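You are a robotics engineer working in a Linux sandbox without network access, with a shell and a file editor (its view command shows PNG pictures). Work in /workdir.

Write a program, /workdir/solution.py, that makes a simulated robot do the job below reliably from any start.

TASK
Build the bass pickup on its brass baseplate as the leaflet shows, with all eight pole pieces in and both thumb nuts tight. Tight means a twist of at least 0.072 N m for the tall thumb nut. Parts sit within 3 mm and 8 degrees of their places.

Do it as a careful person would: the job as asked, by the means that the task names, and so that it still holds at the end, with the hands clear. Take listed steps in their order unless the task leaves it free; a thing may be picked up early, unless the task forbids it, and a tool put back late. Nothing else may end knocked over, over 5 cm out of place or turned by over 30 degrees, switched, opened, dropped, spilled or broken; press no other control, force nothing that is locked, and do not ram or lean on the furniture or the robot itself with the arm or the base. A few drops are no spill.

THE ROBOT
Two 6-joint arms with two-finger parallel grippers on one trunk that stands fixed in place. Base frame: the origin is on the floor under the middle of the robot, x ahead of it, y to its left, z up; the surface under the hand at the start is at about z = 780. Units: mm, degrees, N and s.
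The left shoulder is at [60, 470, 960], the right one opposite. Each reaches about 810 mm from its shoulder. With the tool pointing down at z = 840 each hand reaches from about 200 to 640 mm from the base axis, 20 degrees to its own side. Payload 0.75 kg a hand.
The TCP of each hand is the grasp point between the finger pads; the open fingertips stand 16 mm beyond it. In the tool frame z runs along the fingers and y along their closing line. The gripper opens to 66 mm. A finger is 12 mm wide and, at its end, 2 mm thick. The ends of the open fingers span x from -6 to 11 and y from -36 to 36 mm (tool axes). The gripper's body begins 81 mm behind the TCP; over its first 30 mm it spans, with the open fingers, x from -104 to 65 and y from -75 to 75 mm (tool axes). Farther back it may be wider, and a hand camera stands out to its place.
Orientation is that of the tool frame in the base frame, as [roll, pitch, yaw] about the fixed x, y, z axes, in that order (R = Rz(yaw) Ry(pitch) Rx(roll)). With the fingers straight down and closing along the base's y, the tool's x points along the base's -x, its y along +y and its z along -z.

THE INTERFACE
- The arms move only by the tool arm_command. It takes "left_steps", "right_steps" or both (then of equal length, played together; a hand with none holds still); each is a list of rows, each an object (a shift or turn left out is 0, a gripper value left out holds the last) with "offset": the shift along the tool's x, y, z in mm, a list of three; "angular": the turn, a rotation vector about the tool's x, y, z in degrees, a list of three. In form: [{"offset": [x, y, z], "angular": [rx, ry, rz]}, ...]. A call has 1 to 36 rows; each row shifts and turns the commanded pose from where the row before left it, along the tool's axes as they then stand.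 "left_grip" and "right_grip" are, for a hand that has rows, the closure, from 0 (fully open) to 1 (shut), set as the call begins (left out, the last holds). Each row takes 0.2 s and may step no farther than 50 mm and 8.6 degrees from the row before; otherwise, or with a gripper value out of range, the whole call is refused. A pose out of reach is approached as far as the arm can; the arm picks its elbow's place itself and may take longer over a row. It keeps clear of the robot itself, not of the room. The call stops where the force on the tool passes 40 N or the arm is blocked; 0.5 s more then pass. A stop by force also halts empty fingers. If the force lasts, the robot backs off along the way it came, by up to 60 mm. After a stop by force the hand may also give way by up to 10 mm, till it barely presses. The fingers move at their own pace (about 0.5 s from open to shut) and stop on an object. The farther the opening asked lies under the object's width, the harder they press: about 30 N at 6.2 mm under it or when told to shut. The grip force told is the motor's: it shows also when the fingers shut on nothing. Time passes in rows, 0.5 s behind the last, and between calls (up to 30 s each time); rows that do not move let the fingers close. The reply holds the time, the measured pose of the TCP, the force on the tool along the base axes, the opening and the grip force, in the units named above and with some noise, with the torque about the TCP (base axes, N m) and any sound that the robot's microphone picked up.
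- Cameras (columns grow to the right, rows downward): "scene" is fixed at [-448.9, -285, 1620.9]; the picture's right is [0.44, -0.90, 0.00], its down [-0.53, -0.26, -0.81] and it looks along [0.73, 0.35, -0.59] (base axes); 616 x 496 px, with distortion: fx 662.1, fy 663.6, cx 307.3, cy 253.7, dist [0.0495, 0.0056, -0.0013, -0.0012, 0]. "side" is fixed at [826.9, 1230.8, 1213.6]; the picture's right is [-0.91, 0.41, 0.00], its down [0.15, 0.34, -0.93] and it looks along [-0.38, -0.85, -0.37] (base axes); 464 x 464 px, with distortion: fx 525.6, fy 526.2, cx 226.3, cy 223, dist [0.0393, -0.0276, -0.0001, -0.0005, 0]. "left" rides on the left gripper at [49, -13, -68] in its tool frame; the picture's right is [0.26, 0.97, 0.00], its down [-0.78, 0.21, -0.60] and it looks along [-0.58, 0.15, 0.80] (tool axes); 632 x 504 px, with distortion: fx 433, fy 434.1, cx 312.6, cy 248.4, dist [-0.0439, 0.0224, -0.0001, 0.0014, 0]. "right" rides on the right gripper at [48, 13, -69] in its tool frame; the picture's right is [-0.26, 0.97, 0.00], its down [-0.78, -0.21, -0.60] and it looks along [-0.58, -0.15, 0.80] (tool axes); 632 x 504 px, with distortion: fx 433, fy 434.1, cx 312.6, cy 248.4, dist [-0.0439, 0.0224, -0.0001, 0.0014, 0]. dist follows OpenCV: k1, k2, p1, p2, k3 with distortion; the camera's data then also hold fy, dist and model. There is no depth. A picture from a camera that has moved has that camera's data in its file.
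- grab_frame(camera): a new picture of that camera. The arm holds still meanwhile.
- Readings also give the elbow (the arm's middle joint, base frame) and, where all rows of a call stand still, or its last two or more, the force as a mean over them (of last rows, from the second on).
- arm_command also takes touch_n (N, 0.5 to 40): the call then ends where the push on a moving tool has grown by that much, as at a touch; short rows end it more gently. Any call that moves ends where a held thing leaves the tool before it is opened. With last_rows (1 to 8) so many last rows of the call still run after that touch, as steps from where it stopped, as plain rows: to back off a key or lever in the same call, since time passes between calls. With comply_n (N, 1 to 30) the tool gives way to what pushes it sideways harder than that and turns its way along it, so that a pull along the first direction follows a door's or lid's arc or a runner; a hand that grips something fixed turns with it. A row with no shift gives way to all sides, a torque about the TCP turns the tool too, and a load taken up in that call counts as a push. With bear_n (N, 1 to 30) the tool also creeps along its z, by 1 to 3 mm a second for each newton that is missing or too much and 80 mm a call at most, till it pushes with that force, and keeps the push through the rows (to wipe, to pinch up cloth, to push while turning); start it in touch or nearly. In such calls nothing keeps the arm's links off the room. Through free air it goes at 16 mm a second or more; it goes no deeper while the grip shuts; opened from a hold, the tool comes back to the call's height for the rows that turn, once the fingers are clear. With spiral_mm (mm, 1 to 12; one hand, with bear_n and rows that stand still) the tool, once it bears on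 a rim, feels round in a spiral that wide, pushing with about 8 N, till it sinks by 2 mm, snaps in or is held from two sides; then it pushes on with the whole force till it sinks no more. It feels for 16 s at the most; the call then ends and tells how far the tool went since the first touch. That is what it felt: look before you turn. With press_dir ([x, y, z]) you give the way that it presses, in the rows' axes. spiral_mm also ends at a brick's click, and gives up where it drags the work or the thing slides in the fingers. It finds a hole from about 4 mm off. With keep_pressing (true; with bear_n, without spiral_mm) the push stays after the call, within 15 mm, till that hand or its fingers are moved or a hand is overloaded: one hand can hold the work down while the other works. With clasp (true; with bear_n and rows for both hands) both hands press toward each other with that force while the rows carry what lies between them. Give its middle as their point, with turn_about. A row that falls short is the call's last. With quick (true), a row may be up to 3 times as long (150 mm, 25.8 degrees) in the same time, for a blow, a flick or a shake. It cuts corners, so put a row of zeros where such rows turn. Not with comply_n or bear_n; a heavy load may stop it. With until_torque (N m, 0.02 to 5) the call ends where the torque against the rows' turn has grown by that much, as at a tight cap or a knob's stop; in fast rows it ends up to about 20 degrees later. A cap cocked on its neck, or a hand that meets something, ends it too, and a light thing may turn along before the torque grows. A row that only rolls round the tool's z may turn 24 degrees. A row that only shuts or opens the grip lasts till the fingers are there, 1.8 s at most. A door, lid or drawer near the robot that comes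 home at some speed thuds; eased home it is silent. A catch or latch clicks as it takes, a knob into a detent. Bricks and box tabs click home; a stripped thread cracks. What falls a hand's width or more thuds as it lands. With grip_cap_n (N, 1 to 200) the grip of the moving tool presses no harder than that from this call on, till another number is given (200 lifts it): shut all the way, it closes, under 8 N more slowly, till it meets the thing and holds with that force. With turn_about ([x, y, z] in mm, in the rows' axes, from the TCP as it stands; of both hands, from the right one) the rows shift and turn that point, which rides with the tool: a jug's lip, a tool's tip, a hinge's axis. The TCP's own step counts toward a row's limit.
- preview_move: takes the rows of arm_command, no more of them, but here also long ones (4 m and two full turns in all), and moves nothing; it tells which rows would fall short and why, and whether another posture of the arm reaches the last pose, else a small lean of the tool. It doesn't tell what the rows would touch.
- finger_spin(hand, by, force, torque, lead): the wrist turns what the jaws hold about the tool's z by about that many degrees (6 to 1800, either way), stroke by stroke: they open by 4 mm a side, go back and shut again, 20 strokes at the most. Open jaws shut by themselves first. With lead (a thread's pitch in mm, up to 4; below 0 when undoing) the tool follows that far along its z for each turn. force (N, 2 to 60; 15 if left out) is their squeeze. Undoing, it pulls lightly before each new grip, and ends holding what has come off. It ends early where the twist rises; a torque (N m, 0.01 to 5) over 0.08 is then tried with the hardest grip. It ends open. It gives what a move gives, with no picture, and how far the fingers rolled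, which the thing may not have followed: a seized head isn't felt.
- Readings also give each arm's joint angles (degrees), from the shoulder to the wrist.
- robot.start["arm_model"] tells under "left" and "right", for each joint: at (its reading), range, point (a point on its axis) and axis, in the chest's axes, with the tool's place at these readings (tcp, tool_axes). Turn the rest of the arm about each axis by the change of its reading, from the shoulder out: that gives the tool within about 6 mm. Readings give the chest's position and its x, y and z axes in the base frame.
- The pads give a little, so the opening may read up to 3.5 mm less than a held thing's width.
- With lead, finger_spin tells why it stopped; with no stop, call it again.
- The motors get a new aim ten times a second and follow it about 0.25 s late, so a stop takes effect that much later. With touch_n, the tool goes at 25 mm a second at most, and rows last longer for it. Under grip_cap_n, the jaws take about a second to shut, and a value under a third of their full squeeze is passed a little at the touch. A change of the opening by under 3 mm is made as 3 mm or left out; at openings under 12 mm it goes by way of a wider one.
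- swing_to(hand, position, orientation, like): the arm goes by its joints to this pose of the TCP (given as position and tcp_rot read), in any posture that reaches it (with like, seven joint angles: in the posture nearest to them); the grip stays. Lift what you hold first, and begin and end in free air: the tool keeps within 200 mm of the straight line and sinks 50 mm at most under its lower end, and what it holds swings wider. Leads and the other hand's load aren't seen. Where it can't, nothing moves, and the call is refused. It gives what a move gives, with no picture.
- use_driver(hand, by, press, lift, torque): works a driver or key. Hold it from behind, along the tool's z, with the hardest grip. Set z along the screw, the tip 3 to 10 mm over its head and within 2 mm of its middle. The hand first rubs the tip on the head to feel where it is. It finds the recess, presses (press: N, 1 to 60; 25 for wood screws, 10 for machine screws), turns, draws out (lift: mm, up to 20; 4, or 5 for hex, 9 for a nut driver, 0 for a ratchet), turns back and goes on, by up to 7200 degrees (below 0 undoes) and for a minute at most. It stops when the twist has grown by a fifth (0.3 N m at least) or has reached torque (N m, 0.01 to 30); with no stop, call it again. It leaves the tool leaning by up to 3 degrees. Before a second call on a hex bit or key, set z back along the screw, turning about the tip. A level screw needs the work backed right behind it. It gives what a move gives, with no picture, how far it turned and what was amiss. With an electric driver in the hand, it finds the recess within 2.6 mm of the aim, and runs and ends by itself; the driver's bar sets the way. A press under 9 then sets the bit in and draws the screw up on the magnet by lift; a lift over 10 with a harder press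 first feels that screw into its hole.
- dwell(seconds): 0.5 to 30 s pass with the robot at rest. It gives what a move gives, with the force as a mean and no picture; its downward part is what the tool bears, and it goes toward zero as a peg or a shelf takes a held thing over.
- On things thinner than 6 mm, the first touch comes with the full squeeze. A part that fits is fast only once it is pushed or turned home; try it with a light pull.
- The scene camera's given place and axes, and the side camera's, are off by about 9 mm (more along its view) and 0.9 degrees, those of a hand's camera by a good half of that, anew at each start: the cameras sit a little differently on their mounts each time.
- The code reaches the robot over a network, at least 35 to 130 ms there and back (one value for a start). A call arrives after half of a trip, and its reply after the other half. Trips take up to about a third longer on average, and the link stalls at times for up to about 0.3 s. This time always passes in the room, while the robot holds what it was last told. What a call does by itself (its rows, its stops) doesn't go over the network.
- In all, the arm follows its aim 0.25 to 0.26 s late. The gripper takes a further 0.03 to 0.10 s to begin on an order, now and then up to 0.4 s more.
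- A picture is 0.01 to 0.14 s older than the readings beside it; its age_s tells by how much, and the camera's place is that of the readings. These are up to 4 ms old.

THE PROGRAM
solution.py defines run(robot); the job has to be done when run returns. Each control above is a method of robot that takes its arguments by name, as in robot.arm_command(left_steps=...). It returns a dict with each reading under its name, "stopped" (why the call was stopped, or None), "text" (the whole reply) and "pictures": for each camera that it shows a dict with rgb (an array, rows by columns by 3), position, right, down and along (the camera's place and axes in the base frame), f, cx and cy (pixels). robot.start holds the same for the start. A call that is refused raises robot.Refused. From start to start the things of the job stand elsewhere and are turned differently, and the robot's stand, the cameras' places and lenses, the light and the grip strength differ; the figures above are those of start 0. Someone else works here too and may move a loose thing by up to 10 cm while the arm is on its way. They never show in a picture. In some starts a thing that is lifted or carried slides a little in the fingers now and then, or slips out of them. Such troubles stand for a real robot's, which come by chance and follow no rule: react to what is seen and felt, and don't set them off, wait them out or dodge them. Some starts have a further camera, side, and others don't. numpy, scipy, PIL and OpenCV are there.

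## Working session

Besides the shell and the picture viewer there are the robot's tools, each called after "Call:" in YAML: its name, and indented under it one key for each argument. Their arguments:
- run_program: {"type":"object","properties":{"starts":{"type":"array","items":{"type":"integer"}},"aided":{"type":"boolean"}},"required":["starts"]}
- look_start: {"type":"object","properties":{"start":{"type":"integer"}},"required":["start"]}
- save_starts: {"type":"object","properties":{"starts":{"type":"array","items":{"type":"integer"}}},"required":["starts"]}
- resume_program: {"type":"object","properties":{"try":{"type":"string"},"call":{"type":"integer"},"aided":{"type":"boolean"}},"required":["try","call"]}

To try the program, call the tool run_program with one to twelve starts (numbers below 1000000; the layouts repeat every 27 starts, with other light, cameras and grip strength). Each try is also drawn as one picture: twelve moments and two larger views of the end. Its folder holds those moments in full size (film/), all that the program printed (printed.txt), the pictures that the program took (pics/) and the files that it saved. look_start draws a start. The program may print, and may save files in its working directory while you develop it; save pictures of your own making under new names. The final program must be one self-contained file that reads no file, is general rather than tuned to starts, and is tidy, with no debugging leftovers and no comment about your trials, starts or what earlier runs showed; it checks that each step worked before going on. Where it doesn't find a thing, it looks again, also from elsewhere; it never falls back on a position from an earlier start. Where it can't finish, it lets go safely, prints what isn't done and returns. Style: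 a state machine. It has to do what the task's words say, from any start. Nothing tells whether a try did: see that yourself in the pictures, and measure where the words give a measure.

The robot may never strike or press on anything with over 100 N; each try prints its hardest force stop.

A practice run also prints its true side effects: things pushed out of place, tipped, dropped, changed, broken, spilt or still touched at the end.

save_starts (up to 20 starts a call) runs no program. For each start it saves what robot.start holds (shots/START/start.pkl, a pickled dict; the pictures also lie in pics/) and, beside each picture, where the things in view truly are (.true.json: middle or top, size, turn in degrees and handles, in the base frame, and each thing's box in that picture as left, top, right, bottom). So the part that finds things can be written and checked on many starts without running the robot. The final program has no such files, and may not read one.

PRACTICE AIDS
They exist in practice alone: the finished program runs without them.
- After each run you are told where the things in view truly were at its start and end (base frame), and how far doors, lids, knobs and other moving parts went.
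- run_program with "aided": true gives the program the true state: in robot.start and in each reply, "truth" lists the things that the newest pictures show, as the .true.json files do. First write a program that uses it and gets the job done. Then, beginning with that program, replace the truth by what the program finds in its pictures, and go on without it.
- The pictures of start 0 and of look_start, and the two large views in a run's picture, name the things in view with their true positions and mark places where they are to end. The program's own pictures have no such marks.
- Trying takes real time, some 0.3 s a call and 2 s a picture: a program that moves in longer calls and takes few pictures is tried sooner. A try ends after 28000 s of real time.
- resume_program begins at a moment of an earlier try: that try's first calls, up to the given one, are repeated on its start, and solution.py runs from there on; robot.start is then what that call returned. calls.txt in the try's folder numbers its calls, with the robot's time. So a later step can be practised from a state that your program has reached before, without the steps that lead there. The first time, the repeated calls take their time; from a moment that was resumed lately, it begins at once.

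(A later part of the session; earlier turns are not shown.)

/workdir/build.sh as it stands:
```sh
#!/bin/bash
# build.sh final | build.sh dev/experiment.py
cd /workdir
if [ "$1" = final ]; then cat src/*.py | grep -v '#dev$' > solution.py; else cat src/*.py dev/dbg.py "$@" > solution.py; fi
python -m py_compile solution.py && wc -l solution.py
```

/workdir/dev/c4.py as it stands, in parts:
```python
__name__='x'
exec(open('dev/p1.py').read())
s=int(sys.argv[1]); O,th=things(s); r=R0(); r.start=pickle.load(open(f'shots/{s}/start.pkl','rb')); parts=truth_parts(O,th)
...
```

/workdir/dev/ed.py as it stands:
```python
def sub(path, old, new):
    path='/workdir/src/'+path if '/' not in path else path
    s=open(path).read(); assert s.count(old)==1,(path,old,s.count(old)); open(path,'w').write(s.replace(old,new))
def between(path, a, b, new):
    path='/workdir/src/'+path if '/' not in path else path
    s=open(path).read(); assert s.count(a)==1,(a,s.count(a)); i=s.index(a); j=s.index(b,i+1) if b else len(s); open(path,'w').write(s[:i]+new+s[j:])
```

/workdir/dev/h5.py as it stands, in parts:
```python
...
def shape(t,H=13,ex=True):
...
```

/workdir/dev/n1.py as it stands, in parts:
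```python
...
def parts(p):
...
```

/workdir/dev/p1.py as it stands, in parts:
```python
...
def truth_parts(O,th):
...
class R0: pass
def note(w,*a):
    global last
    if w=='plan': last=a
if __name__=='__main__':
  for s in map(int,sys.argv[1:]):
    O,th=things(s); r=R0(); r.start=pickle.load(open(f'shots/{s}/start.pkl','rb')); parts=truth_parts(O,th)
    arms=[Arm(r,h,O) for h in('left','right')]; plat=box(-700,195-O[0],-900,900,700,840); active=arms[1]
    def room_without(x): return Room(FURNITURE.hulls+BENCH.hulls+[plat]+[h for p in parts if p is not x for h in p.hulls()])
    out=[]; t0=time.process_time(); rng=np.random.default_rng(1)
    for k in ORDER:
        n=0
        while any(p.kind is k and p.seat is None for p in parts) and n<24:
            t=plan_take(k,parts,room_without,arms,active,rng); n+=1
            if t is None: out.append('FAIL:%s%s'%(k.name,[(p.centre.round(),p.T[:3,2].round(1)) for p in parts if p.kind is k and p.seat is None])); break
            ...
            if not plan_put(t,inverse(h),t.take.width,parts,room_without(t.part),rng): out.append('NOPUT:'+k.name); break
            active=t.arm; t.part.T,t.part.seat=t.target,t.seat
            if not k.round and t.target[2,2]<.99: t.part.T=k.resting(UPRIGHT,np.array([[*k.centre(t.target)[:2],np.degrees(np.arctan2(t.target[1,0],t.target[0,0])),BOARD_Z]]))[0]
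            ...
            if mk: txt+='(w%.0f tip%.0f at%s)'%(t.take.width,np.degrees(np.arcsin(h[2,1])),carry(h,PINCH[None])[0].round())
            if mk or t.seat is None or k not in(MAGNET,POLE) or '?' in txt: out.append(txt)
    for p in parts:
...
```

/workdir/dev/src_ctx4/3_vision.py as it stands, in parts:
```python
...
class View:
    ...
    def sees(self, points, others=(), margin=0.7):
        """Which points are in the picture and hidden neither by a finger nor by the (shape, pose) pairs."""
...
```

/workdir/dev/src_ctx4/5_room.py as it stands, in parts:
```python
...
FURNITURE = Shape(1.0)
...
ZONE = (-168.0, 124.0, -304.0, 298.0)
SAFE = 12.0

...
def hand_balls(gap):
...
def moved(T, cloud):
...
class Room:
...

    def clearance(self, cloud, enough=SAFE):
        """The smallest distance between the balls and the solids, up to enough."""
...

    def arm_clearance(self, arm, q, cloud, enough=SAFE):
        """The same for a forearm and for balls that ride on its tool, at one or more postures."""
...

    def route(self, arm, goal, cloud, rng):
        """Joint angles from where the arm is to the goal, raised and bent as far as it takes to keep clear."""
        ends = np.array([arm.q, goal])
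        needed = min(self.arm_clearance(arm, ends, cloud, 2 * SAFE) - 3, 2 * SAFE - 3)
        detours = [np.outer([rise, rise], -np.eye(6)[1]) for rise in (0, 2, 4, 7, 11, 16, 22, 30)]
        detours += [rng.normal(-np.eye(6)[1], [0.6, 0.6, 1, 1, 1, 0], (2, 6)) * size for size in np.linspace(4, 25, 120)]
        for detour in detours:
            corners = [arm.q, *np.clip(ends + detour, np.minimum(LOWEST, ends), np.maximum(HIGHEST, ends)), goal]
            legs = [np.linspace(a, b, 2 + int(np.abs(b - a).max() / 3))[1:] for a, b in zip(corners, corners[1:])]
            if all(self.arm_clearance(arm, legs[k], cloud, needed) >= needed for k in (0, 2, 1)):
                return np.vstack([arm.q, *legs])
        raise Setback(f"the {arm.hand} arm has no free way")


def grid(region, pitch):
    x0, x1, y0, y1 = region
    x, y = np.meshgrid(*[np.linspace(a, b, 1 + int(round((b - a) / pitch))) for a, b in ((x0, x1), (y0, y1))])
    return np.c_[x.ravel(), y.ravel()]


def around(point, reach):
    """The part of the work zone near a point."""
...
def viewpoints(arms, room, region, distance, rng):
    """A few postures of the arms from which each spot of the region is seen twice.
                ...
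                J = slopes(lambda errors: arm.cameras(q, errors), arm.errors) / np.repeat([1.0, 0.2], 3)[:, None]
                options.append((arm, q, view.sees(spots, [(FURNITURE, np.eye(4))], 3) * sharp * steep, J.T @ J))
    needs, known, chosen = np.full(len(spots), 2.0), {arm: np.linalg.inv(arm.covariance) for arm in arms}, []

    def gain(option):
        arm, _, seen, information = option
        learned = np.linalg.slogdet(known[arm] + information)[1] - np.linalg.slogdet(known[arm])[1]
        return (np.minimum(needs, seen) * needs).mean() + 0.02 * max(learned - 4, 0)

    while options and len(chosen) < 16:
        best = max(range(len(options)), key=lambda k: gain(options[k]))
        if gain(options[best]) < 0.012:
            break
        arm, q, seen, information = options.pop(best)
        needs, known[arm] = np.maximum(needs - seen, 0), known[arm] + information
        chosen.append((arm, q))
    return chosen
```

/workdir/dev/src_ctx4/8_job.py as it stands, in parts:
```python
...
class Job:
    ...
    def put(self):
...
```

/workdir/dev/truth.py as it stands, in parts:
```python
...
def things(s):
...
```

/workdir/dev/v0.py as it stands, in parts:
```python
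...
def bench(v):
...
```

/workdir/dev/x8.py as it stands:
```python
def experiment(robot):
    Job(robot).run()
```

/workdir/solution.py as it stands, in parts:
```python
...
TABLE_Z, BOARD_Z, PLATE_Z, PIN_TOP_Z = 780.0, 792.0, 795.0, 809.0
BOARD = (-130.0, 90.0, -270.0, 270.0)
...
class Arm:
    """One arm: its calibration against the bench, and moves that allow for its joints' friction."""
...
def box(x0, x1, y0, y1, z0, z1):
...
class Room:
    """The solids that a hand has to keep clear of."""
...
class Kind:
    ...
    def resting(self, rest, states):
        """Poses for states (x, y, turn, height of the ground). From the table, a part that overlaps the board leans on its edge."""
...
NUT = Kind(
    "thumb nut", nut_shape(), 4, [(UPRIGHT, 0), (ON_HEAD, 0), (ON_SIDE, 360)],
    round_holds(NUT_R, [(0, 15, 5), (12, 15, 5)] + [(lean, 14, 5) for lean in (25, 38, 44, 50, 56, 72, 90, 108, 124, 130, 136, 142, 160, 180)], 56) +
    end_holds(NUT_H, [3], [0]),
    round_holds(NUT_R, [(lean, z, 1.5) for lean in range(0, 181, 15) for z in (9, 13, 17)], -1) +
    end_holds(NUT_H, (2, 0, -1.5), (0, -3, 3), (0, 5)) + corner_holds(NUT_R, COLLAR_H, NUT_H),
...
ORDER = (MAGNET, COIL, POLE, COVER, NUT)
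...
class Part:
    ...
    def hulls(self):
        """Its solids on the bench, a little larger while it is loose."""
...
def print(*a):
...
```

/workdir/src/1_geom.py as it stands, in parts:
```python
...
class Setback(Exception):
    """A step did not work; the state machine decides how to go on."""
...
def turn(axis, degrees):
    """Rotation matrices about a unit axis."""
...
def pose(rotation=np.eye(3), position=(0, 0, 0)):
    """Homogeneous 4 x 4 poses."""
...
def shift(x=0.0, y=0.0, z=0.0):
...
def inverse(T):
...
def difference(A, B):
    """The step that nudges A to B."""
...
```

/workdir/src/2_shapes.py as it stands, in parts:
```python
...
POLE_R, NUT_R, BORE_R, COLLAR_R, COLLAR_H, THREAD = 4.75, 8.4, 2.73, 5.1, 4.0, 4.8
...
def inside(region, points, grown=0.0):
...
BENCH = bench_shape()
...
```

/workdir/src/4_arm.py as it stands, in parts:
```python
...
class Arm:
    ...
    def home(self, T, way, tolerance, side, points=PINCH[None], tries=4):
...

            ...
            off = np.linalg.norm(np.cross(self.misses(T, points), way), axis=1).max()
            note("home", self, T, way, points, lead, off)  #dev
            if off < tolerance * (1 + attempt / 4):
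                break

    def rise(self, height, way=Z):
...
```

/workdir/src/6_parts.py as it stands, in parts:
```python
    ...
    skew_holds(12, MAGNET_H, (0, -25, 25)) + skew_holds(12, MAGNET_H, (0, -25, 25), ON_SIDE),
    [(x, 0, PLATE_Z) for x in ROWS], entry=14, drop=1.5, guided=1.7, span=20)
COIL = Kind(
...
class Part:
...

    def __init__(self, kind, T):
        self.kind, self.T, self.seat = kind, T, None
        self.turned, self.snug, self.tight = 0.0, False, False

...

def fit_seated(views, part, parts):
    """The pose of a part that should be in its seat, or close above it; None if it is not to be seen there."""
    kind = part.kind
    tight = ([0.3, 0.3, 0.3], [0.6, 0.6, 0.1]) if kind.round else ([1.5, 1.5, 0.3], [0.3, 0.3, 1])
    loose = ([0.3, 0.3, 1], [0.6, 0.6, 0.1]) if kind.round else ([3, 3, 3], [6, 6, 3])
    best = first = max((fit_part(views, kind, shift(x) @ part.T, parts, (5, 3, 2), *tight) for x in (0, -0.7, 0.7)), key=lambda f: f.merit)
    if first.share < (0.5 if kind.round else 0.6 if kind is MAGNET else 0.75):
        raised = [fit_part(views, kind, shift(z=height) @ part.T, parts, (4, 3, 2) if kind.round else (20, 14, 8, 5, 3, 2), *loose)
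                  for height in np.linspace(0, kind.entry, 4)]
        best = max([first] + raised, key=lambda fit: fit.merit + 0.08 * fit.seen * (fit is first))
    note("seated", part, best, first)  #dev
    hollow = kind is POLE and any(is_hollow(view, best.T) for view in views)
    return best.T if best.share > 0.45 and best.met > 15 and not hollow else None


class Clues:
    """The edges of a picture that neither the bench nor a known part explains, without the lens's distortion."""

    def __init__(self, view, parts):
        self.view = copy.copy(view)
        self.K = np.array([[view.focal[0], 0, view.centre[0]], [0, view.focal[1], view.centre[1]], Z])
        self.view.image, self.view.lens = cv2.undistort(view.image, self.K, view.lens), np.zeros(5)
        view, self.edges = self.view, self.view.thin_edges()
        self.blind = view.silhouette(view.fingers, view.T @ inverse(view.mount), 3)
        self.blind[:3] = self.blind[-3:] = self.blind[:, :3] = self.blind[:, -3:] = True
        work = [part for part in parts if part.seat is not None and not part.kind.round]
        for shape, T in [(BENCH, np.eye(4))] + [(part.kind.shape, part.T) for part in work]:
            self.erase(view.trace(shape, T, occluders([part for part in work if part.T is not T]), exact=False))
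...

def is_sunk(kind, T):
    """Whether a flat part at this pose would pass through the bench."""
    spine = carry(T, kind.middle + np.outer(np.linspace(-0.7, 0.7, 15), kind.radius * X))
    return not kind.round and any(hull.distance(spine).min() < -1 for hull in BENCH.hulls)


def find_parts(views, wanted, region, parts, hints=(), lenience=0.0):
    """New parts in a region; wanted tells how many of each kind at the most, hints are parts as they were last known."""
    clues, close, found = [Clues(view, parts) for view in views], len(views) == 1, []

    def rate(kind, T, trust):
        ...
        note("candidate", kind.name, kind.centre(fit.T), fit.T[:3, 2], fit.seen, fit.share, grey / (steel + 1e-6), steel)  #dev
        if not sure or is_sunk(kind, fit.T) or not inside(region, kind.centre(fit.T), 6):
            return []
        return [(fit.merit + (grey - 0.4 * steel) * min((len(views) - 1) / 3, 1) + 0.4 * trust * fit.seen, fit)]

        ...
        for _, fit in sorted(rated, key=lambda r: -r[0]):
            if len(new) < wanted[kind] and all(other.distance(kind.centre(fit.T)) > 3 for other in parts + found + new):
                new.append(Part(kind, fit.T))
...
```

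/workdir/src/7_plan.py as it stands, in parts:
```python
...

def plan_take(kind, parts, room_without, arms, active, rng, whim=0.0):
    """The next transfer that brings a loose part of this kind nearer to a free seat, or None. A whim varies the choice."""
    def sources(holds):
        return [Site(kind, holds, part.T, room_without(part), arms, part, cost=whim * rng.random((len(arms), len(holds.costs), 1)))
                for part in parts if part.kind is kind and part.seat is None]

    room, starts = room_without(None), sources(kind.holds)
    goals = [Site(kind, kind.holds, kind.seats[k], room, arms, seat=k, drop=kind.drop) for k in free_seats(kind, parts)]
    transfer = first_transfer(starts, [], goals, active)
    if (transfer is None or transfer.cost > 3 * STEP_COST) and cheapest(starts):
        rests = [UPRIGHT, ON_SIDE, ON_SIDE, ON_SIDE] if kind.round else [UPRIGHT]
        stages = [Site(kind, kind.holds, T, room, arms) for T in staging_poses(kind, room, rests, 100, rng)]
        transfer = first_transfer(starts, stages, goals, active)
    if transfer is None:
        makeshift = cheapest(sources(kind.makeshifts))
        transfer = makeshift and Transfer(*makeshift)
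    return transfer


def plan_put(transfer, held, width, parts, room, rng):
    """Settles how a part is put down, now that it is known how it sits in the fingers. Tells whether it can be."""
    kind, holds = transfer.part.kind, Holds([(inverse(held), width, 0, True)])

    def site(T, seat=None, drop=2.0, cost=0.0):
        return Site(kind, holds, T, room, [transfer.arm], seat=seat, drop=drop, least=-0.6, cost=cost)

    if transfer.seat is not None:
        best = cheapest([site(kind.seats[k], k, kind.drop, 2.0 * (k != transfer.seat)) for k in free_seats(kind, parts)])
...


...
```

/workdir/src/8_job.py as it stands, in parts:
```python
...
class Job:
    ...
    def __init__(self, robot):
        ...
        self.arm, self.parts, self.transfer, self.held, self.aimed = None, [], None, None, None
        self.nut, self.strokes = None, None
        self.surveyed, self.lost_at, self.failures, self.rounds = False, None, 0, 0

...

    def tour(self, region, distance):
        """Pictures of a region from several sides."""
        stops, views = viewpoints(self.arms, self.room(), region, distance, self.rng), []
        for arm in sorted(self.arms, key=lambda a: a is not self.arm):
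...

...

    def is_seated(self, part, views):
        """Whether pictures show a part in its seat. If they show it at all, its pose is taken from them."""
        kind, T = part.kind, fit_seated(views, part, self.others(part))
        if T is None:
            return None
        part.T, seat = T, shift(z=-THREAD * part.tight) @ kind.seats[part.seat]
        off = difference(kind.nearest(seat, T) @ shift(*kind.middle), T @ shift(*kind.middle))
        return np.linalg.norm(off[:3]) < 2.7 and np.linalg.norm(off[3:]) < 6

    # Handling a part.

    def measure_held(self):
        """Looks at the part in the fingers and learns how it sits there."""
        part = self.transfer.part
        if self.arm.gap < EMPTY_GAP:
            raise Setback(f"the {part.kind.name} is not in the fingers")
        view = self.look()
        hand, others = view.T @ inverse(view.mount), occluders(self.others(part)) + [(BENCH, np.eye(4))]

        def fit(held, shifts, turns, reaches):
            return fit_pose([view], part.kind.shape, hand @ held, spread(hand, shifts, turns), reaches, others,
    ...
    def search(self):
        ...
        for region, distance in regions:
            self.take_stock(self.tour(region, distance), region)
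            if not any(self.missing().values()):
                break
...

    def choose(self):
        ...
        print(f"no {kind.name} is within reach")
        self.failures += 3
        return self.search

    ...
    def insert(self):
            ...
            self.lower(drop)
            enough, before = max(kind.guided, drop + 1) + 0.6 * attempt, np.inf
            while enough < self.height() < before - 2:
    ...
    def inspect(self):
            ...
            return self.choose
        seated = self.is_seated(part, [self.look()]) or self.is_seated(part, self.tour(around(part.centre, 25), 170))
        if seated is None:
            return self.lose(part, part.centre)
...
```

```bash
cd /workdir; export OPENBLAS_NUM_THREADS=1; python - <<'E'
exec(open('dev/ed.py').read())
between('5_room.py','    def route(self, arm, goal, cloud, rng):','def grid(region','''    def route(self, arm, goal, cloud, rng):
        """Joint angles from where the arm is to the goal, raised and bent so that the room widens away from both ends."""
        ends = np.array([arm.q, goal])
        first, last = (self.arm_clearance(arm, q, cloud, SAFE) - 3 for q in ends)
        detours = [np.outer([rise, rise], -np.eye(6)[1]) for rise in (0, 2, 4, 7, 11, 16, 22, 30)]
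        detours += [rng.normal(-np.eye(6)[1], [0.6, 0.6, 1, 1, 1, 0], (2, 6)) * size for size in np.linspace(4, 25, 80)]
        for widening, detour in itertools.product((0.2, 0.08, 0), detours):
            corners = [arm.q, *np.clip(ends + detour, np.minimum(LOWEST, ends), np.maximum(HIGHEST, ends)), goal]
            path = np.vstack([arm.q] + [np.linspace(a, b, 2 + int(np.abs(b - a).max() / 2))[1:] for a, b in zip(corners, corners[1:])])
            gone = np.r_[0, np.cumsum(np.linalg.norm(np.diff(forward(path)[:, :3, 3], axis=0), axis=1))]
            needed = np.minimum(np.minimum(first + widening * gone, last + widening * (gone[-1] - gone)), SAFE - 3)
            if all(self.arm_clearance(arm, path[k], cloud, needed[k]) >= needed[k] for k in np.argsort(needed)):
                note("route", widening, np.abs(detour).max().round(), round(first), round(last))  #dev
                return path
        raise Setback(f"the {arm.hand} arm has no free way")


''')
sub('5_room.py','SAFE = 12.0','SAFE = 24.0')
sub('5_room.py','def clearance(self, cloud, enough=SAFE):','def clearance(self, cloud, enough):')
sub('5_room.py','def arm_clearance(self, arm, q, cloud, enough=SAFE):','def arm_clearance(self, arm, q, cloud, enough):')
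sub('5_room.py','''options.append((arm, q, view.sees(spots, [(FURNITURE, np.eye(4))], 3) * sharp * steep, J.T @ J))''',
'''options.append((arm, q, view.sees(spots, [(FURNITURE, np.eye(4))], 3) * sharp * steep, J.T @ J, view.eye))''')
between('5_room.py','    def gain(option):',None,'''    def gain(option):
        arm, _, seen, information, eye = option
        learned = np.linalg.slogdet(known[arm] + information)[1] - np.linalg.slogdet(known[arm])[1]
        fresh = min([1] + [0.6 + 0.4 * np.linalg.norm(eye - other[4]) / distance for other in chosen])
        return fresh * (np.minimum(needs, seen) * needs).mean() + 0.02 * max(learned - 4, 0)

    while options and len(chosen) < 16:
        best = max(range(len(options)), key=lambda k: gain(options[k]))
        if gain(options[best]) < 0.012:
            break
        chosen.append(options.pop(best))
        arm, _, seen, information, _ = chosen[-1]
        needs, known[arm] = np.maximum(needs - seen, 0), known[arm] + information
    return [option[:2] for option in chosen]
''')
sub('6_parts.py','entry=14, drop=1.5, guided=1.7, span=20)','entry=14, drop=0.7, guided=1.4, span=20)')
between('6_parts.py','def fit_seated(views, part, parts):','class Clues:','''def fit_seated(views, part, parts):
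    """The pose of a part that should be in its seat, or close above it; None if it is not to be seen there.

    Several pictures also tell whether a magnet rides on a rail, or a coil on such a magnet.
    """
    kind = part.kind
    tight = ([0.3, 0.3, 0.3], [0.6, 0.6, 0.1]) if kind.round else ([1.5, 1.5, 0.3], [0.3, 0.3, 1])
    loose = ([0.3, 0.3, 1], [0.6, 0.6, 0.1]) if kind.round else ([3, 3, 3], [6, 6, 3])

    def near(T):
        return max((fit_part(views, kind, shift(x) @ T, parts, (5, 3, 2), *tight) for x in (0, -0.8, 0.8)), key=lambda fit: fit.merit)

    best = first = near(part.T)
    if first.share < (0.5 if kind.round else 0.6 if kind is MAGNET else 0.75):
        raised = [fit_part(views, kind, shift(z=height) @ part.T, parts, (4, 3, 2) if kind.round else (20, 14, 8, 5, 3, 2), *loose)
                  for height in np.linspace(0, kind.entry, 4)]
        best = max([first] + raised, key=lambda fit: fit.merit + 0.08 * fit.seen * (fit is first))
    if kind in (MAGNET, COIL) and len(views) > 1:
        canted = [near(shift(z=1.4) @ part.T @ pose(turn(X, roll), kind.middle) @ shift(*-kind.middle)) for roll in (-12, 12)]
        note("cant", "%.2f" % best.share, *["%.2f" % fit.share for fit in canted], len(views))  #dev
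        best = max([best] + canted, key=lambda fit: fit.share + 0.05 * (fit is best))
    note("seated", part, best, first)  #dev
    hollow = kind is POLE and any(is_hollow(view, best.T) for view in views)
    return best.T if best.share > 0.45 and best.met > 15 and not hollow else None


''')
between('6_parts.py','def is_sunk(kind, T):','def find_parts','''def is_sunk(kind, T):
    """Whether a part at this pose would lie in the furniture or, if it is flat, pass through the bench."""
    spine = carry(T, kind.middle + np.outer(np.linspace(-0.7, 0.7, 15), kind.radius * X))
    if any(hull.distance(kind.centre(T)[None])[0] < 1 for hull in FURNITURE.hulls):
        return True
    return not kind.round and any(hull.distance(spine).min() < -1 for hull in BENCH.hulls)


''')
sub('6_parts.py','''        if not sure or is_sunk(kind, fit.T) or not inside(region, kind.centre(fit.T), 6):
''','''        taken = not trust and any(other.distance(kind.centre(fit.T)) < 3 for other in parts)
        if not sure or taken or is_sunk(kind, fit.T) or not inside(region, kind.centre(fit.T), 6):
''')
sub('6_parts.py','for other in parts + found + new):','for other in found + new):')
between('7_plan.py','def plan_take(','def plan_put(','''def plan_take(kind, parts, room_without, arms, active, rng, whim=0.0):
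    """The next transfer that brings a loose part of this kind nearer to a free seat, or None. A whim varies the choice.

    Where no regular hold will do, the part is brought out by a makeshift one, or a neighbour is moved out of its way.
    """
    def sources(some, makeshift=False):
        tables = [part.kind.makeshifts if makeshift else part.kind.holds for part in some]
        return [Site(part.kind, holds, part.T, room_without(part), arms, part, cost=whim * rng.random((len(arms), len(holds.costs), 1)))
                for part, holds in zip(some, tables)]

    loose = [part for part in parts if part.seat is None]
    wanted = [part for part in loose if part.kind is kind]
    room, starts = room_without(None), sources(wanted)
    goals = [Site(kind, kind.holds, kind.seats[k], room, arms, seat=k, drop=kind.drop) for k in free_seats(kind, parts)]
    transfer = first_transfer(starts, [], goals, active)
    if (transfer is None or transfer.cost > 3 * STEP_COST) and cheapest(starts):
        rests = [UPRIGHT, ON_SIDE, ON_SIDE, ON_SIDE] if kind.round else [UPRIGHT]
        stages = [Site(kind, kind.holds, T, room, arms) for T in staging_poses(kind, room, rests, 100, rng)]
        transfer = first_transfer(starts, stages, goals, active)
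    if transfer is None:
        neighbours = [part for part in loose if part.kind is not kind and any(part.distance(p.centre) < kind.radius + 25 for p in wanted)]
        step = cheapest(sources(wanted, makeshift=True)) or cheapest(sources(neighbours))
        transfer = step and Transfer(*step)
    return transfer


''')
sub('4_arm.py','''            note("home", self, T, way, points, lead, off)  #dev
''','''            note("home", self, T, way, points, lead, off)  #dev
            if self.misses(T, points).mean(0) @ way > 4.5:
                raise Setback(f"something is in the way of the {self.hand} hand")
''')
sub('8_job.py','''    def tour(self, region, distance):
        """Pictures of a region from several sides."""
        stops, views = viewpoints(self.arms, self.room(), region, distance, self.rng), []''','''    def tour(self, region, distance, arms=None):
        """Pictures of a region from several sides."""
        stops, views = viewpoints(arms or self.arms, self.room(), region, distance, self.rng), []''')
between('8_job.py','    def is_seated(self, part, views):','    # Handling a part.','''    def is_seated(self, part, views):
        """Whether pictures show a part in its seat; None if they don't show it. One picture has to show it more exactly."""
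        kind, T = part.kind, fit_seated(views, part, self.others(part))
        if T is None:
            return None
        seat = shift(z=-THREAD * part.tight) @ kind.seats[part.seat]
        off = difference(kind.nearest(seat, T) @ shift(*kind.middle), T @ shift(*kind.middle))
        seated = np.linalg.norm(off[:3]) < (1.8 if kind is COIL and len(views) == 1 else 2.7) and np.linalg.norm(off[3:]) < 6
        if seated or len(views) > 1:
            part.T = T
        return seated

    def look_in_seats(self, views):
        """Takes back parts that were struck off although they sit where they were let go."""
        for kind, seat in self.filled:
            part = Part(kind, kind.seats[seat], seat)
            if self.missing()[kind] and seat in free_seats(kind, self.parts) and self.is_seated(part, views):
                self.parts.append(part)

''')
sub('6_parts.py','''    def __init__(self, kind, T):
        self.kind, self.T, self.seat = kind, T, None''','''    def __init__(self, kind, T, seat=None):
        self.kind, self.T, self.seat = kind, T, seat''')
sub('8_job.py','''        self.nut, self.strokes = None, None
''','''        self.nut, self.strokes, self.filled = None, None, []
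''')
sub('8_job.py','''            self.take_stock(self.tour(region, distance), region)
''','''            views = self.tour(region, distance)
            self.look_in_seats(views)
            self.take_stock(views, region)
''')
sub('8_job.py','''        self.failures += 3
        return self.search''','''        self.parts = [part for part in self.parts if part.kind is not kind or part.seat is not None]
        self.failures += 3
        return self.search''')
sub('8_job.py','drop + 1) + 0.6 * attempt','drop + 1) + 0.3 * attempt')
sub('8_job.py','''        seated = self.is_seated(part, [self.look()]) or self.is_seated(part, self.tour(around(part.centre, 25), 170))
''','''        self.filled.append((part.kind, part.seat))
        seated = part.kind is not MAGNET and self.is_seated(part, [self.look()]) or \\
            self.is_seated(part, self.tour(around(part.centre, 25), 170, [self.arm]))
''')
E
grep -n "clearance(" src/*.py | cut -c1-170
```

```text
src/5_room.py:69:    def clearance(self, cloud, enough):
src/5_room.py:80:    def arm_clearance(self, arm, q, cloud, enough):
src/5_room.py:84:        return self.clearance(np.vstack([moved(arm.tool(q), cloud), balls(forearm, 48)]), enough)
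src/5_room.py:89:        first, last = (self.arm_clearance(arm, q, cloud, SAFE) - 3 for q in ends)
src/5_room.py:97:            if all(self.arm_clearance(arm, path[k], cloud, needed[k]) >= needed[k] for k in np.argsort(needed)):
src/5_room.py:129:            if room.arm_clearance(arm, q, cloud, 25) >= 25:
src/7_plan.py:29:        return np.isfinite(q).all() and all(room.arm_clearance(arm, some, cloud, least) >= least for some in (q[:1], q[1:]))
src/7_plan.py:36:    body, fingers = room.arm_clearance(arm, q, BODY_BALLS, 8), room.arm_clearance(arm, q, hand_balls(opening), 1.5)
src/7_plan.py:90:                and room.clearance(balls(at_height(footprint, BOARD_Z + 12), 0), 11.9) >= 11.9:
src/7_plan.py:198:            free = [np.isfinite(cost) and room.arm_clearance(arm, at, hand_balls(NUT_OPEN), 1) >= 1 for at, cost in zip(q, costs)]
```

```bash
cd /workdir; export OPENBLAS_NUM_THREADS=1; python - <<'E'
s=open('dev/p1.py').read()
s=s.replace("""    if w=='plan': last=a
""","""    if w=='plan': last=a
    if w=='route': ROUTES.append(a)
ROUTES=[]
def go(room,arm,q,cloud,rng,out):
    t=time.process_time()
    try: room.route(arm,q,cloud,rng)
    except Setback: out.append('NOWAY'); ROUTES.append((9,0,0,0))
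    t=time.process_time()-t
    if ROUTES[-1][0]!=0.2 or t>1: out.append('(route %s %.1fs)'%(ROUTES[-1],t))
    arm.q=q
""")
s=s.replace("""            active=t.arm;""","""            if t.arm is not active or n==1 and k is MAGNET: t.arm.q=backward(pose(DOWN,(210,0,150)))
            go(room_without(None),t.arm,t.arm.joints(t.take.tool@shift(z=-HOVER)),hand_balls(t.take.opening),rng,out)
            t.arm.q=t.arm.joints(shift(z=HOVER)@t.take.tool)
            go(room_without(t.part),t.arm,t.arm.joints(shift(z=HOVER)@t.put.tool),np.vstack([hand_balls(t.take.width),moved(inverse(h),t.part.kind.balls)]),rng,out)
            t.arm.q=t.arm.joints(t.put.tool@shift(z=-HOVER))
            active=t.arm;""")
s=s.replace("if mk or t.seat is None or k not in(MAGNET,POLE)","if mk or t.seat is None or k is MAGNET")
open('dev/p1.py','w').write(s)
E
(timeout 570 python -u dev/p1.py 17 0 1 2 3 4 5 6 7 8 9 10 11 12 > /tmp/p1a.txt 2>&1 &) ; timeout 570 python -u dev/p1.py 13 14 15 16 18 19 20 21 22 23 24 25 26 > /tmp/p1b.txt 2>&1; sleep 2; cat /tmp/p1a.txt /tmp/p1b.txt | sed 's/np.float64//g; s/ S:[^F ]*//g' | cut -c1-420
```

```text
17 45s mL8/8 mL8/8 cL*17/7(w26 tip32 at[33. -2.  3.]) pR~10/0 tR~30/0
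0 69s mL0/0 mL0/0 (route (0.08, (0.0), 0, 21) 0.2s) pR~12/12 VR*24/24(w52 tip0 at[ 0.  0. 18.]) tL~0/0
1 51s mL0/0 mL0/0 cL*27/22(w16 tip-66 at[-0.  5.  6.]) pR~25/25 tR~21/18
2 56s mL0/0 mL0/0 VR*29/29(w55 tip-16 at[ 0. -0. 13.]) tR~35/56
3 53s mR24/24 mR24/24 cL*20/15!(w24 tip16 at[-18.  -0.   6.]) pR*27/25(w10 tip0 at[0. 0. 5.]) pR~0/0 tR~21/21
4 65s mL0/0 mL0/0 cL*12/26(w24 tip16 at[-33.  -0.   6.]) tL~0/0
5 61s mL0/0 mL0/0 tR~38/52
6 47s mR24/24 mR24/24 cL~16/16 VR*29/24(w52 tip0 at[-38.   0.  18.]) tR~0/0
7 60s mL0/0 mL0/0 cL*14/14(w23 tip-8 at[-33.   0.   8.])
8 47s mL8/8 mL8/8 tR*31/30!(w17 tip0 at[ 0. -0. 17.])
13 44s mL8/8 mL8/8 tR~21/18
14 65s mL0/0 mL0/0 pR~20/20 pL*25/25(w10 tip0 at[-0.  0.  5.])
15 60s mL0/0 mL0/0 pR*20/22(w10 tip-0 at[0. 0. 5.]) pL*22/20(w10 tip-0 at[ 0. -0.  5.]) tR~10/0
16 54s mL0/0 mL0/0 pL*30/30(w10 tip-0 at[ 0. -0. 15.]) tR~0/0
18 69s mL0/0 mL0/0 pR~20/20 pR~40/50 pR~40/50 tL~0/0
19 70s mL0/0 mL0/0 cL*18/7(w26 tip32 at[33. -2.  3.]) pR~0/0 pR~0/0 pR*25/25(w10 tip0 at[-0.  0. 15.]) pR~12/12
20 81s mL0/0 mL0/0 cL*15/40(w50 tip-0 at[21. -4. 13.]) pL~0/0 pL~0/0 pR*18/15(w10 tip-0 at[ 0. -0. 15.]) tL~0/0 tL*15/15!(w17 tip0 at[-0. -0.  9.])
21 31s mL0/0 mL8/8 cL*16/16(w24 tip16 at[0. 0. 6.]) tL~10/0
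22 24s mL24/24 mL24/24 cL*20/15!(w24 tip16 at[-18.   0.   6.]) tL~20/0
23 21s mL24/24 mL24/24 cL*25/25(w23 tip-8 at[ 0. -0.  8.]) pL*30/30(w10 tip0 at[ 0. -0. 15.])
```

```bash
cd /workdir; export OPENBLAS_NUM_THREADS=1; cat > dev/p2.py <<'E'
__name__='x'
exec(open('dev/p1.py').read())
for s in map(int,sys.argv[1:]):
    O,th=things(s); r=R0(); r.start=pickle.load(open(f'shots/{s}/start.pkl','rb')); parts=truth_parts(O,th)
    arms=[Arm(r,h,O) for h in('left','right')]; plat=box(-700,195-O[0],-900,900,700,840); rng=np.random.default_rng(1)
    fixed=[Part(k,k.seats[i],i) for k in ORDER[:4] for i in range(len(k.seats))]
    for p in parts:
        if p.kind is not NUT or abs(p.T[2,2])>.5 or inside(BOARD,p.centre) : continue
        out=[]; c=p.centre
        for yaw in range(0,360,30):
            p.T=NUT.resting(ON_SIDE,np.array([[c[0],c[1],yaw,BOARD_Z+0.0]]))[0]; p.T[2,3]-=12
            pts=carry(p.T,NUT.shape.corners)
            if inside(BOARD,pts,-1.5).any() or pts[:,0].max()>130 and c[1]>-149: out.append('-'); continue
            P=fixed+[p]
            def room_without(x): return Room(FURNITURE.hulls+BENCH.hulls+[plat]+[h for q in P if q is not x for h in q.hulls()])
            t=plan_take(NUT,P,room_without,arms,arms[0],rng)
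            out.append('%d:FAIL'%yaw if t is None else '*' if t.makeshift else '~' if t.seat is None else 'o')
        print(s,c.round(),*out,flush=True)
E
nohup python -u dev/p2.py 3 8 9 2 4 11 12 13 15 16 19 20 25 26 > /tmp/p2.txt 2>&1 &
./build.sh dev/x8.py; python -c "import ast;ast.parse(open('solution.py').read())"
```

```text
2202 solution.py
```

Call:
run_program:
  starts: [3,19,24,8]
  aided: true

```text
start 3: the program ran to its end; ended at 2873 s after 2297 calls; force stops 0; side effects: none; picture: runs/016_start3/film.png
truly, at the start (base frame, mm): bar magnet middle [330.0, 115.0, 801.0], turned -90.0 degrees; pickup coil middle [430.0, 115.0, 798.0], turned -90.0 degrees; bar magnet middle [375.0, 115.0, 801.0], turned -90.0 degrees; pickup coil middle [501.0, 164.0, 798.0], turned 106.0 degrees; pole piece middle [531.0, -123.0, 785.0], turned -87.0 degrees; pole piece middle [347.0, -99.0, 802.0], turned 53.0 degrees; pole piece middle [287.0, -322.0, 790.0], turned 95.0 degrees; pole piece middle [289.0, -232.0, 790.0], turned -59.0 degrees; pole piece middle [371.0, 26.0, 802.0], turned -2.0 degrees; pole piece middle [542.0, 60.0, 785.0], turned 88.0 degrees; pole piece middle [332.0, 44.0, 802.0], turned -176.0 degrees; pole piece middle [422.0, -302.0, 802.0], turned 29.0 degrees; pickup cover middle [470.0, -255.0, 804.0], turned -90.0 degrees; tall thumb nut middle [534.0, -182.0, 788.0], turned -85.0 degrees; tall thumb nut middle [322.0, -15.0, 801.0], turned 90.0 degrees; pickup work board middle [410.0, -70.0, 789.0], turned -90.0 degrees
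truly, at the end (base frame, mm): bar magnet middle [442.0, -71.0, 798.0], turned -90.0 degrees; pickup coil middle [419.0, -71.0, 808.0], turned 90.0 degrees; bar magnet middle [419.0, -71.0, 798.0], turned -90.0 degrees; pickup coil middle [423.0, 90.0, 798.0], turned 54.0 degrees; pole piece middle [347.0, -99.0, 802.0], turned 53.0 degrees; pole piece middle [287.0, -322.0, 790.0], turned 95.0 degrees; pole piece middle [289.0, -232.0, 790.0], turned -59.0 degrees; pole piece middle [371.0, 26.0, 802.0], turned -2.0 degrees; pole piece middle [542.0, 60.0, 785.0], turned 88.0 degrees; pole piece middle [332.0, 44.0, 802.0], turned -176.0 degrees; pole piece middle [422.0, -302.0, 802.0], turned 29.0 degrees; pickup cover middle [470.0, -255.0, 804.0], turned -90.0 degrees; tall thumb nut middle [534.0, -182.0, 788.0], turned -85.0 degrees; tall thumb nut middle [325.0, -14.0, 800.0], turned 29.0 degrees; pickup leaflet middle [407.0, 474.0, 913.0], turned -95.0 degrees; job sheet middle [400.0, -565.0, 781.0], its own corners [[315.0, -532.0, 780.0], [341.0, -634.0, 781.0], [484.0, -598.0, 780.0], [459.0, -496.0, 780.0]], 100% lying open
truly, parts that move: guitar blend knob turns from 0 (shut) to 300 (open) degrees: 300 at the start, 300 to 300 on the way, 300 at the end
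[75] setback in carry: the right arm was stopped: stopped in row 8 (right hand): the held thing left the tool; the commanded pose is now the measured one
[77] a magnet is not where it should be
[1130] a coil is not where it should be
[2297] Not done: 1 x coil not fitted, 8 x pole piece not fitted, 1 x cover not fitted, 2 x thumb nut not fitted
calls 2297 t 2873 cpu 354 wall 5268

start 19: the program ran to its end; ended at 1447 s after 923 calls; force stops 0; side effects: none; picture: runs/016_start19/film.png
truly, at the start (base frame, mm): bar magnet middle [280.0, 215.0, 801.0], turned -90.0 degrees; pickup coil middle [380.0, 215.0, 798.0], turned -90.0 degrees; bar magnet middle [325.0, 215.0, 801.0], turned -90.0 degrees; pickup coil middle [474.0, 226.0, 797.0], turned 122.0 degrees; pole piece middle [372.0, -190.0, 802.0], turned -22.0 degrees; pole piece middle [240.0, -236.0, 785.0], turned 90.0 degrees; pole piece middle [450.0, -260.0, 785.0], turned -173.0 degrees; pole piece middle [282.0, 91.0, 802.0], turned 175.0 degrees; pole piece middle [245.0, -18.0, 790.0], turned 49.0 degrees; pole piece middle [482.0, -10.0, 785.0], turned 94.0 degrees; pole piece middle [448.0, -35.0, 802.0], turned -102.0 degrees; pole piece middle [334.0, 86.0, 802.0], turned -122.0 degrees; pickup cover middle [455.0, -150.0, 804.0], turned 57.0 degrees; tall thumb nut middle [255.0, 81.0, 800.0], turned 21.0 degrees; tall thumb nut middle [223.0, -149.0, 788.0], turned 154.0 degrees; pickup baseplate middle [380.0, 30.0, 800.0], turned -90.0 degrees
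truly, at the end (base frame, mm): bar magnet middle [367.0, 30.0, 798.0], turned -91.0 degrees; pickup coil middle [367.0, 30.0, 808.0], turned -90.0 degrees; bar magnet middle [390.0, 29.0, 798.0], turned -90.0 degrees; pickup coil middle [390.0, 30.0, 808.0], turned 90.0 degrees; pole piece middle [367.0, 1.0, 812.0], turned 42.0 degrees; pole piece middle [390.0, 39.0, 812.0], turned 25.0 degrees; pole piece middle [390.0, 58.0, 812.0], turned 105.0 degrees; pole piece middle [367.0, 39.0, 812.0], turned -176.0 degrees; pole piece middle [390.0, 20.0, 812.0], turned 103.0 degrees; pole piece middle [390.0, 1.0, 812.0], turned 102.0 degrees; pole piece middle [367.0, 20.0, 812.0], turned -49.0 degrees; pole piece middle [367.0, 58.0, 812.0], turned -127.0 degrees; pickup cover middle [378.0, 30.0, 807.0], turned 90.0 degrees; tall thumb nut middle [379.0, 94.0, 810.0], turned -97.0 degrees; tall thumb nut middle [379.0, -34.0, 810.0], turned 81.0 degrees; pickup leaflet middle [340.0, 536.0, 913.0], turned -91.0 degrees
[250] setback in take: the coil is not in the fingers
[252] a coil is not where it should be
[266] a coil is not where it should be
[923] The pickup is built and both thumb nuts are tight.
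calls 923 t 1447 cpu 173 wall 3485

start 24: the program ran to its end; ended at 1229 s after 764 calls; force stops 0; side effects: none; picture: runs/016_start24/film.png
truly, at the start (base frame, mm): bar magnet middle [330.0, 115.0, 801.0], turned -90.0 degrees; pickup coil middle [430.0, 115.0, 798.0], turned -90.0 degrees; bar magnet middle [375.0, 115.0, 801.0], turned -90.0 degrees; pickup coil middle [489.0, 188.0, 798.0], turned -3.0 degrees; pole piece middle [286.0, -328.0, 790.0], turned -92.0 degrees; pole piece middle [307.0, 57.0, 802.0], turned 37.0 degrees; pole piece middle [304.0, -255.0, 802.0], turned -10.0 degrees; pole piece middle [384.0, -79.0, 802.0], turned 29.0 degrees; pole piece middle [288.0, 141.0, 785.0], turned -98.0 degrees; pole piece middle [496.0, -124.0, 802.0], turned 100.0 degrees; pole piece middle [467.0, -348.0, 790.0], turned 102.0 degrees; pole piece middle [311.0, -164.0, 802.0], turned 174.0 degrees; pickup cover middle [506.0, -253.0, 804.0], turned 88.0 degrees; tall thumb nut middle [490.0, 32.0, 801.0], turned 172.0 degrees; tall thumb nut middle [322.0, -124.0, 801.0], turned -67.0 degrees; pickup work board middle [410.0, -70.0, 789.0], turned -90.0 degrees
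truly, at the end (base frame, mm): bar magnet middle [440.0, -70.0, 798.0], turned -90.0 degrees; pickup coil middle [418.0, -70.0, 808.0], turned 90.0 degrees; bar magnet middle [418.0, -70.0, 798.0], turned -90.0 degrees; pickup coil middle [440.0, -70.0, 808.0], turned -90.0 degrees; pole piece middle [418.0, -79.0, 812.0], turned -14.0 degrees; pole piece middle [440.0, -61.0, 812.0], turned 105.0 degrees; pole piece middle [418.0, -60.0, 812.0], turned 46.0 degrees; pole piece middle [440.0, -98.0, 812.0], turned -44.0 degrees; pole piece middle [440.0, -42.0, 812.0], turned -75.0 degrees; pole piece middle [418.0, -42.0, 812.0], turned 47.0 degrees; pole piece middle [418.0, -98.0, 812.0], turned 130.0 degrees; pole piece middle [440.0, -79.0, 812.0], turned 165.0 degrees; pickup cover middle [429.0, -70.0, 807.0], turned 90.0 degrees; tall thumb nut middle [430.0, -7.0, 810.0], turned 120.0 degrees; tall thumb nut middle [429.0, -135.0, 810.0], turned -118.0 degrees; pickup leaflet middle [407.0, 439.0, 913.0], turned -92.0 degrees
[764] The pickup is built and both thumb nuts are tight.
calls 764 t 1228 cpu 125 wall 3132

start 8: the program ran to its end; ended at 1092 s after 782 calls; force stops 0; side effects: none; picture: runs/016_start8/film.png
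truly, at the start (base frame, mm): bar magnet middle [280.0, 165.0, 801.0], turned -90.0 degrees; pickup coil middle [380.0, 165.0, 798.0], turned -90.0 degrees; bar magnet middle [325.0, 165.0, 801.0], turned -90.0 degrees; pickup coil middle [455.0, 50.0, 798.0], turned 70.0 degrees; pole piece middle [253.0, -15.0, 802.0], turned -99.0 degrees; pole piece middle [425.0, -57.0, 802.0], turned -116.0 degrees; pole piece middle [294.0, -16.0, 802.0], turned -135.0 degrees; pole piece middle [245.0, -131.0, 790.0], turned 106.0 degrees; pole piece middle [236.0, 94.0, 790.0], turned -161.0 degrees; pole piece middle [430.0, -29.0, 802.0], turned -99.0 degrees; pole piece middle [266.0, -196.0, 802.0], turned -104.0 degrees; pole piece middle [260.0, -285.0, 802.0], turned 24.0 degrees; pickup cover middle [453.0, -233.0, 804.0], turned 112.0 degrees; tall thumb nut middle [499.0, -79.0, 788.0], turned -56.0 degrees; tall thumb nut middle [218.0, -250.0, 788.0], turned 120.0 degrees; pickup baseplate middle [380.0, -20.0, 800.0], turned -90.0 degrees
truly, at the end (base frame, mm): bar magnet middle [368.0, -20.0, 798.0], turned -90.0 degrees; pickup coil middle [368.0, -20.0, 808.0], turned 90.0 degrees; bar magnet middle [391.0, -20.0, 798.0], turned -90.0 degrees; pickup coil middle [391.0, -20.0, 808.0], turned 90.0 degrees; pole piece middle [368.0, 9.0, 812.0], turned -123.0 degrees; pole piece middle [391.0, -30.0, 812.0], turned -86.0 degrees; pole piece middle [391.0, 8.0, 812.0], turned 174.0 degrees; pole piece middle [391.0, -11.0, 812.0], turned 165.0 degrees; pole piece middle [368.0, -10.0, 812.0], turned 159.0 degrees; pole piece middle [368.0, -29.0, 812.0], turned -105.0 degrees; pole piece middle [390.0, -49.0, 812.0], turned -113.0 degrees; pole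 piece middle [368.0, -48.0, 812.0], turned 35.0 degrees; pickup cover middle [380.0, -19.0, 807.0], turned 89.0 degrees; tall thumb nut middle [380.0, 44.0, 810.0], turned 90.0 degrees; tall thumb nut middle [379.0, -84.0, 810.0], turned 56.0 degrees; pickup leaflet middle [344.0, 484.0, 913.0], turned -89.0 degrees
truly, parts that move: guitar blend knob turns from 0 (shut) to 300 (open) degrees: 300 at the start, 300 to 300 on the way, 300 at the end
[782] The pickup is built and both thumb nuts are tight.
calls 782 t 1092 cpu 123 wall 3140
```

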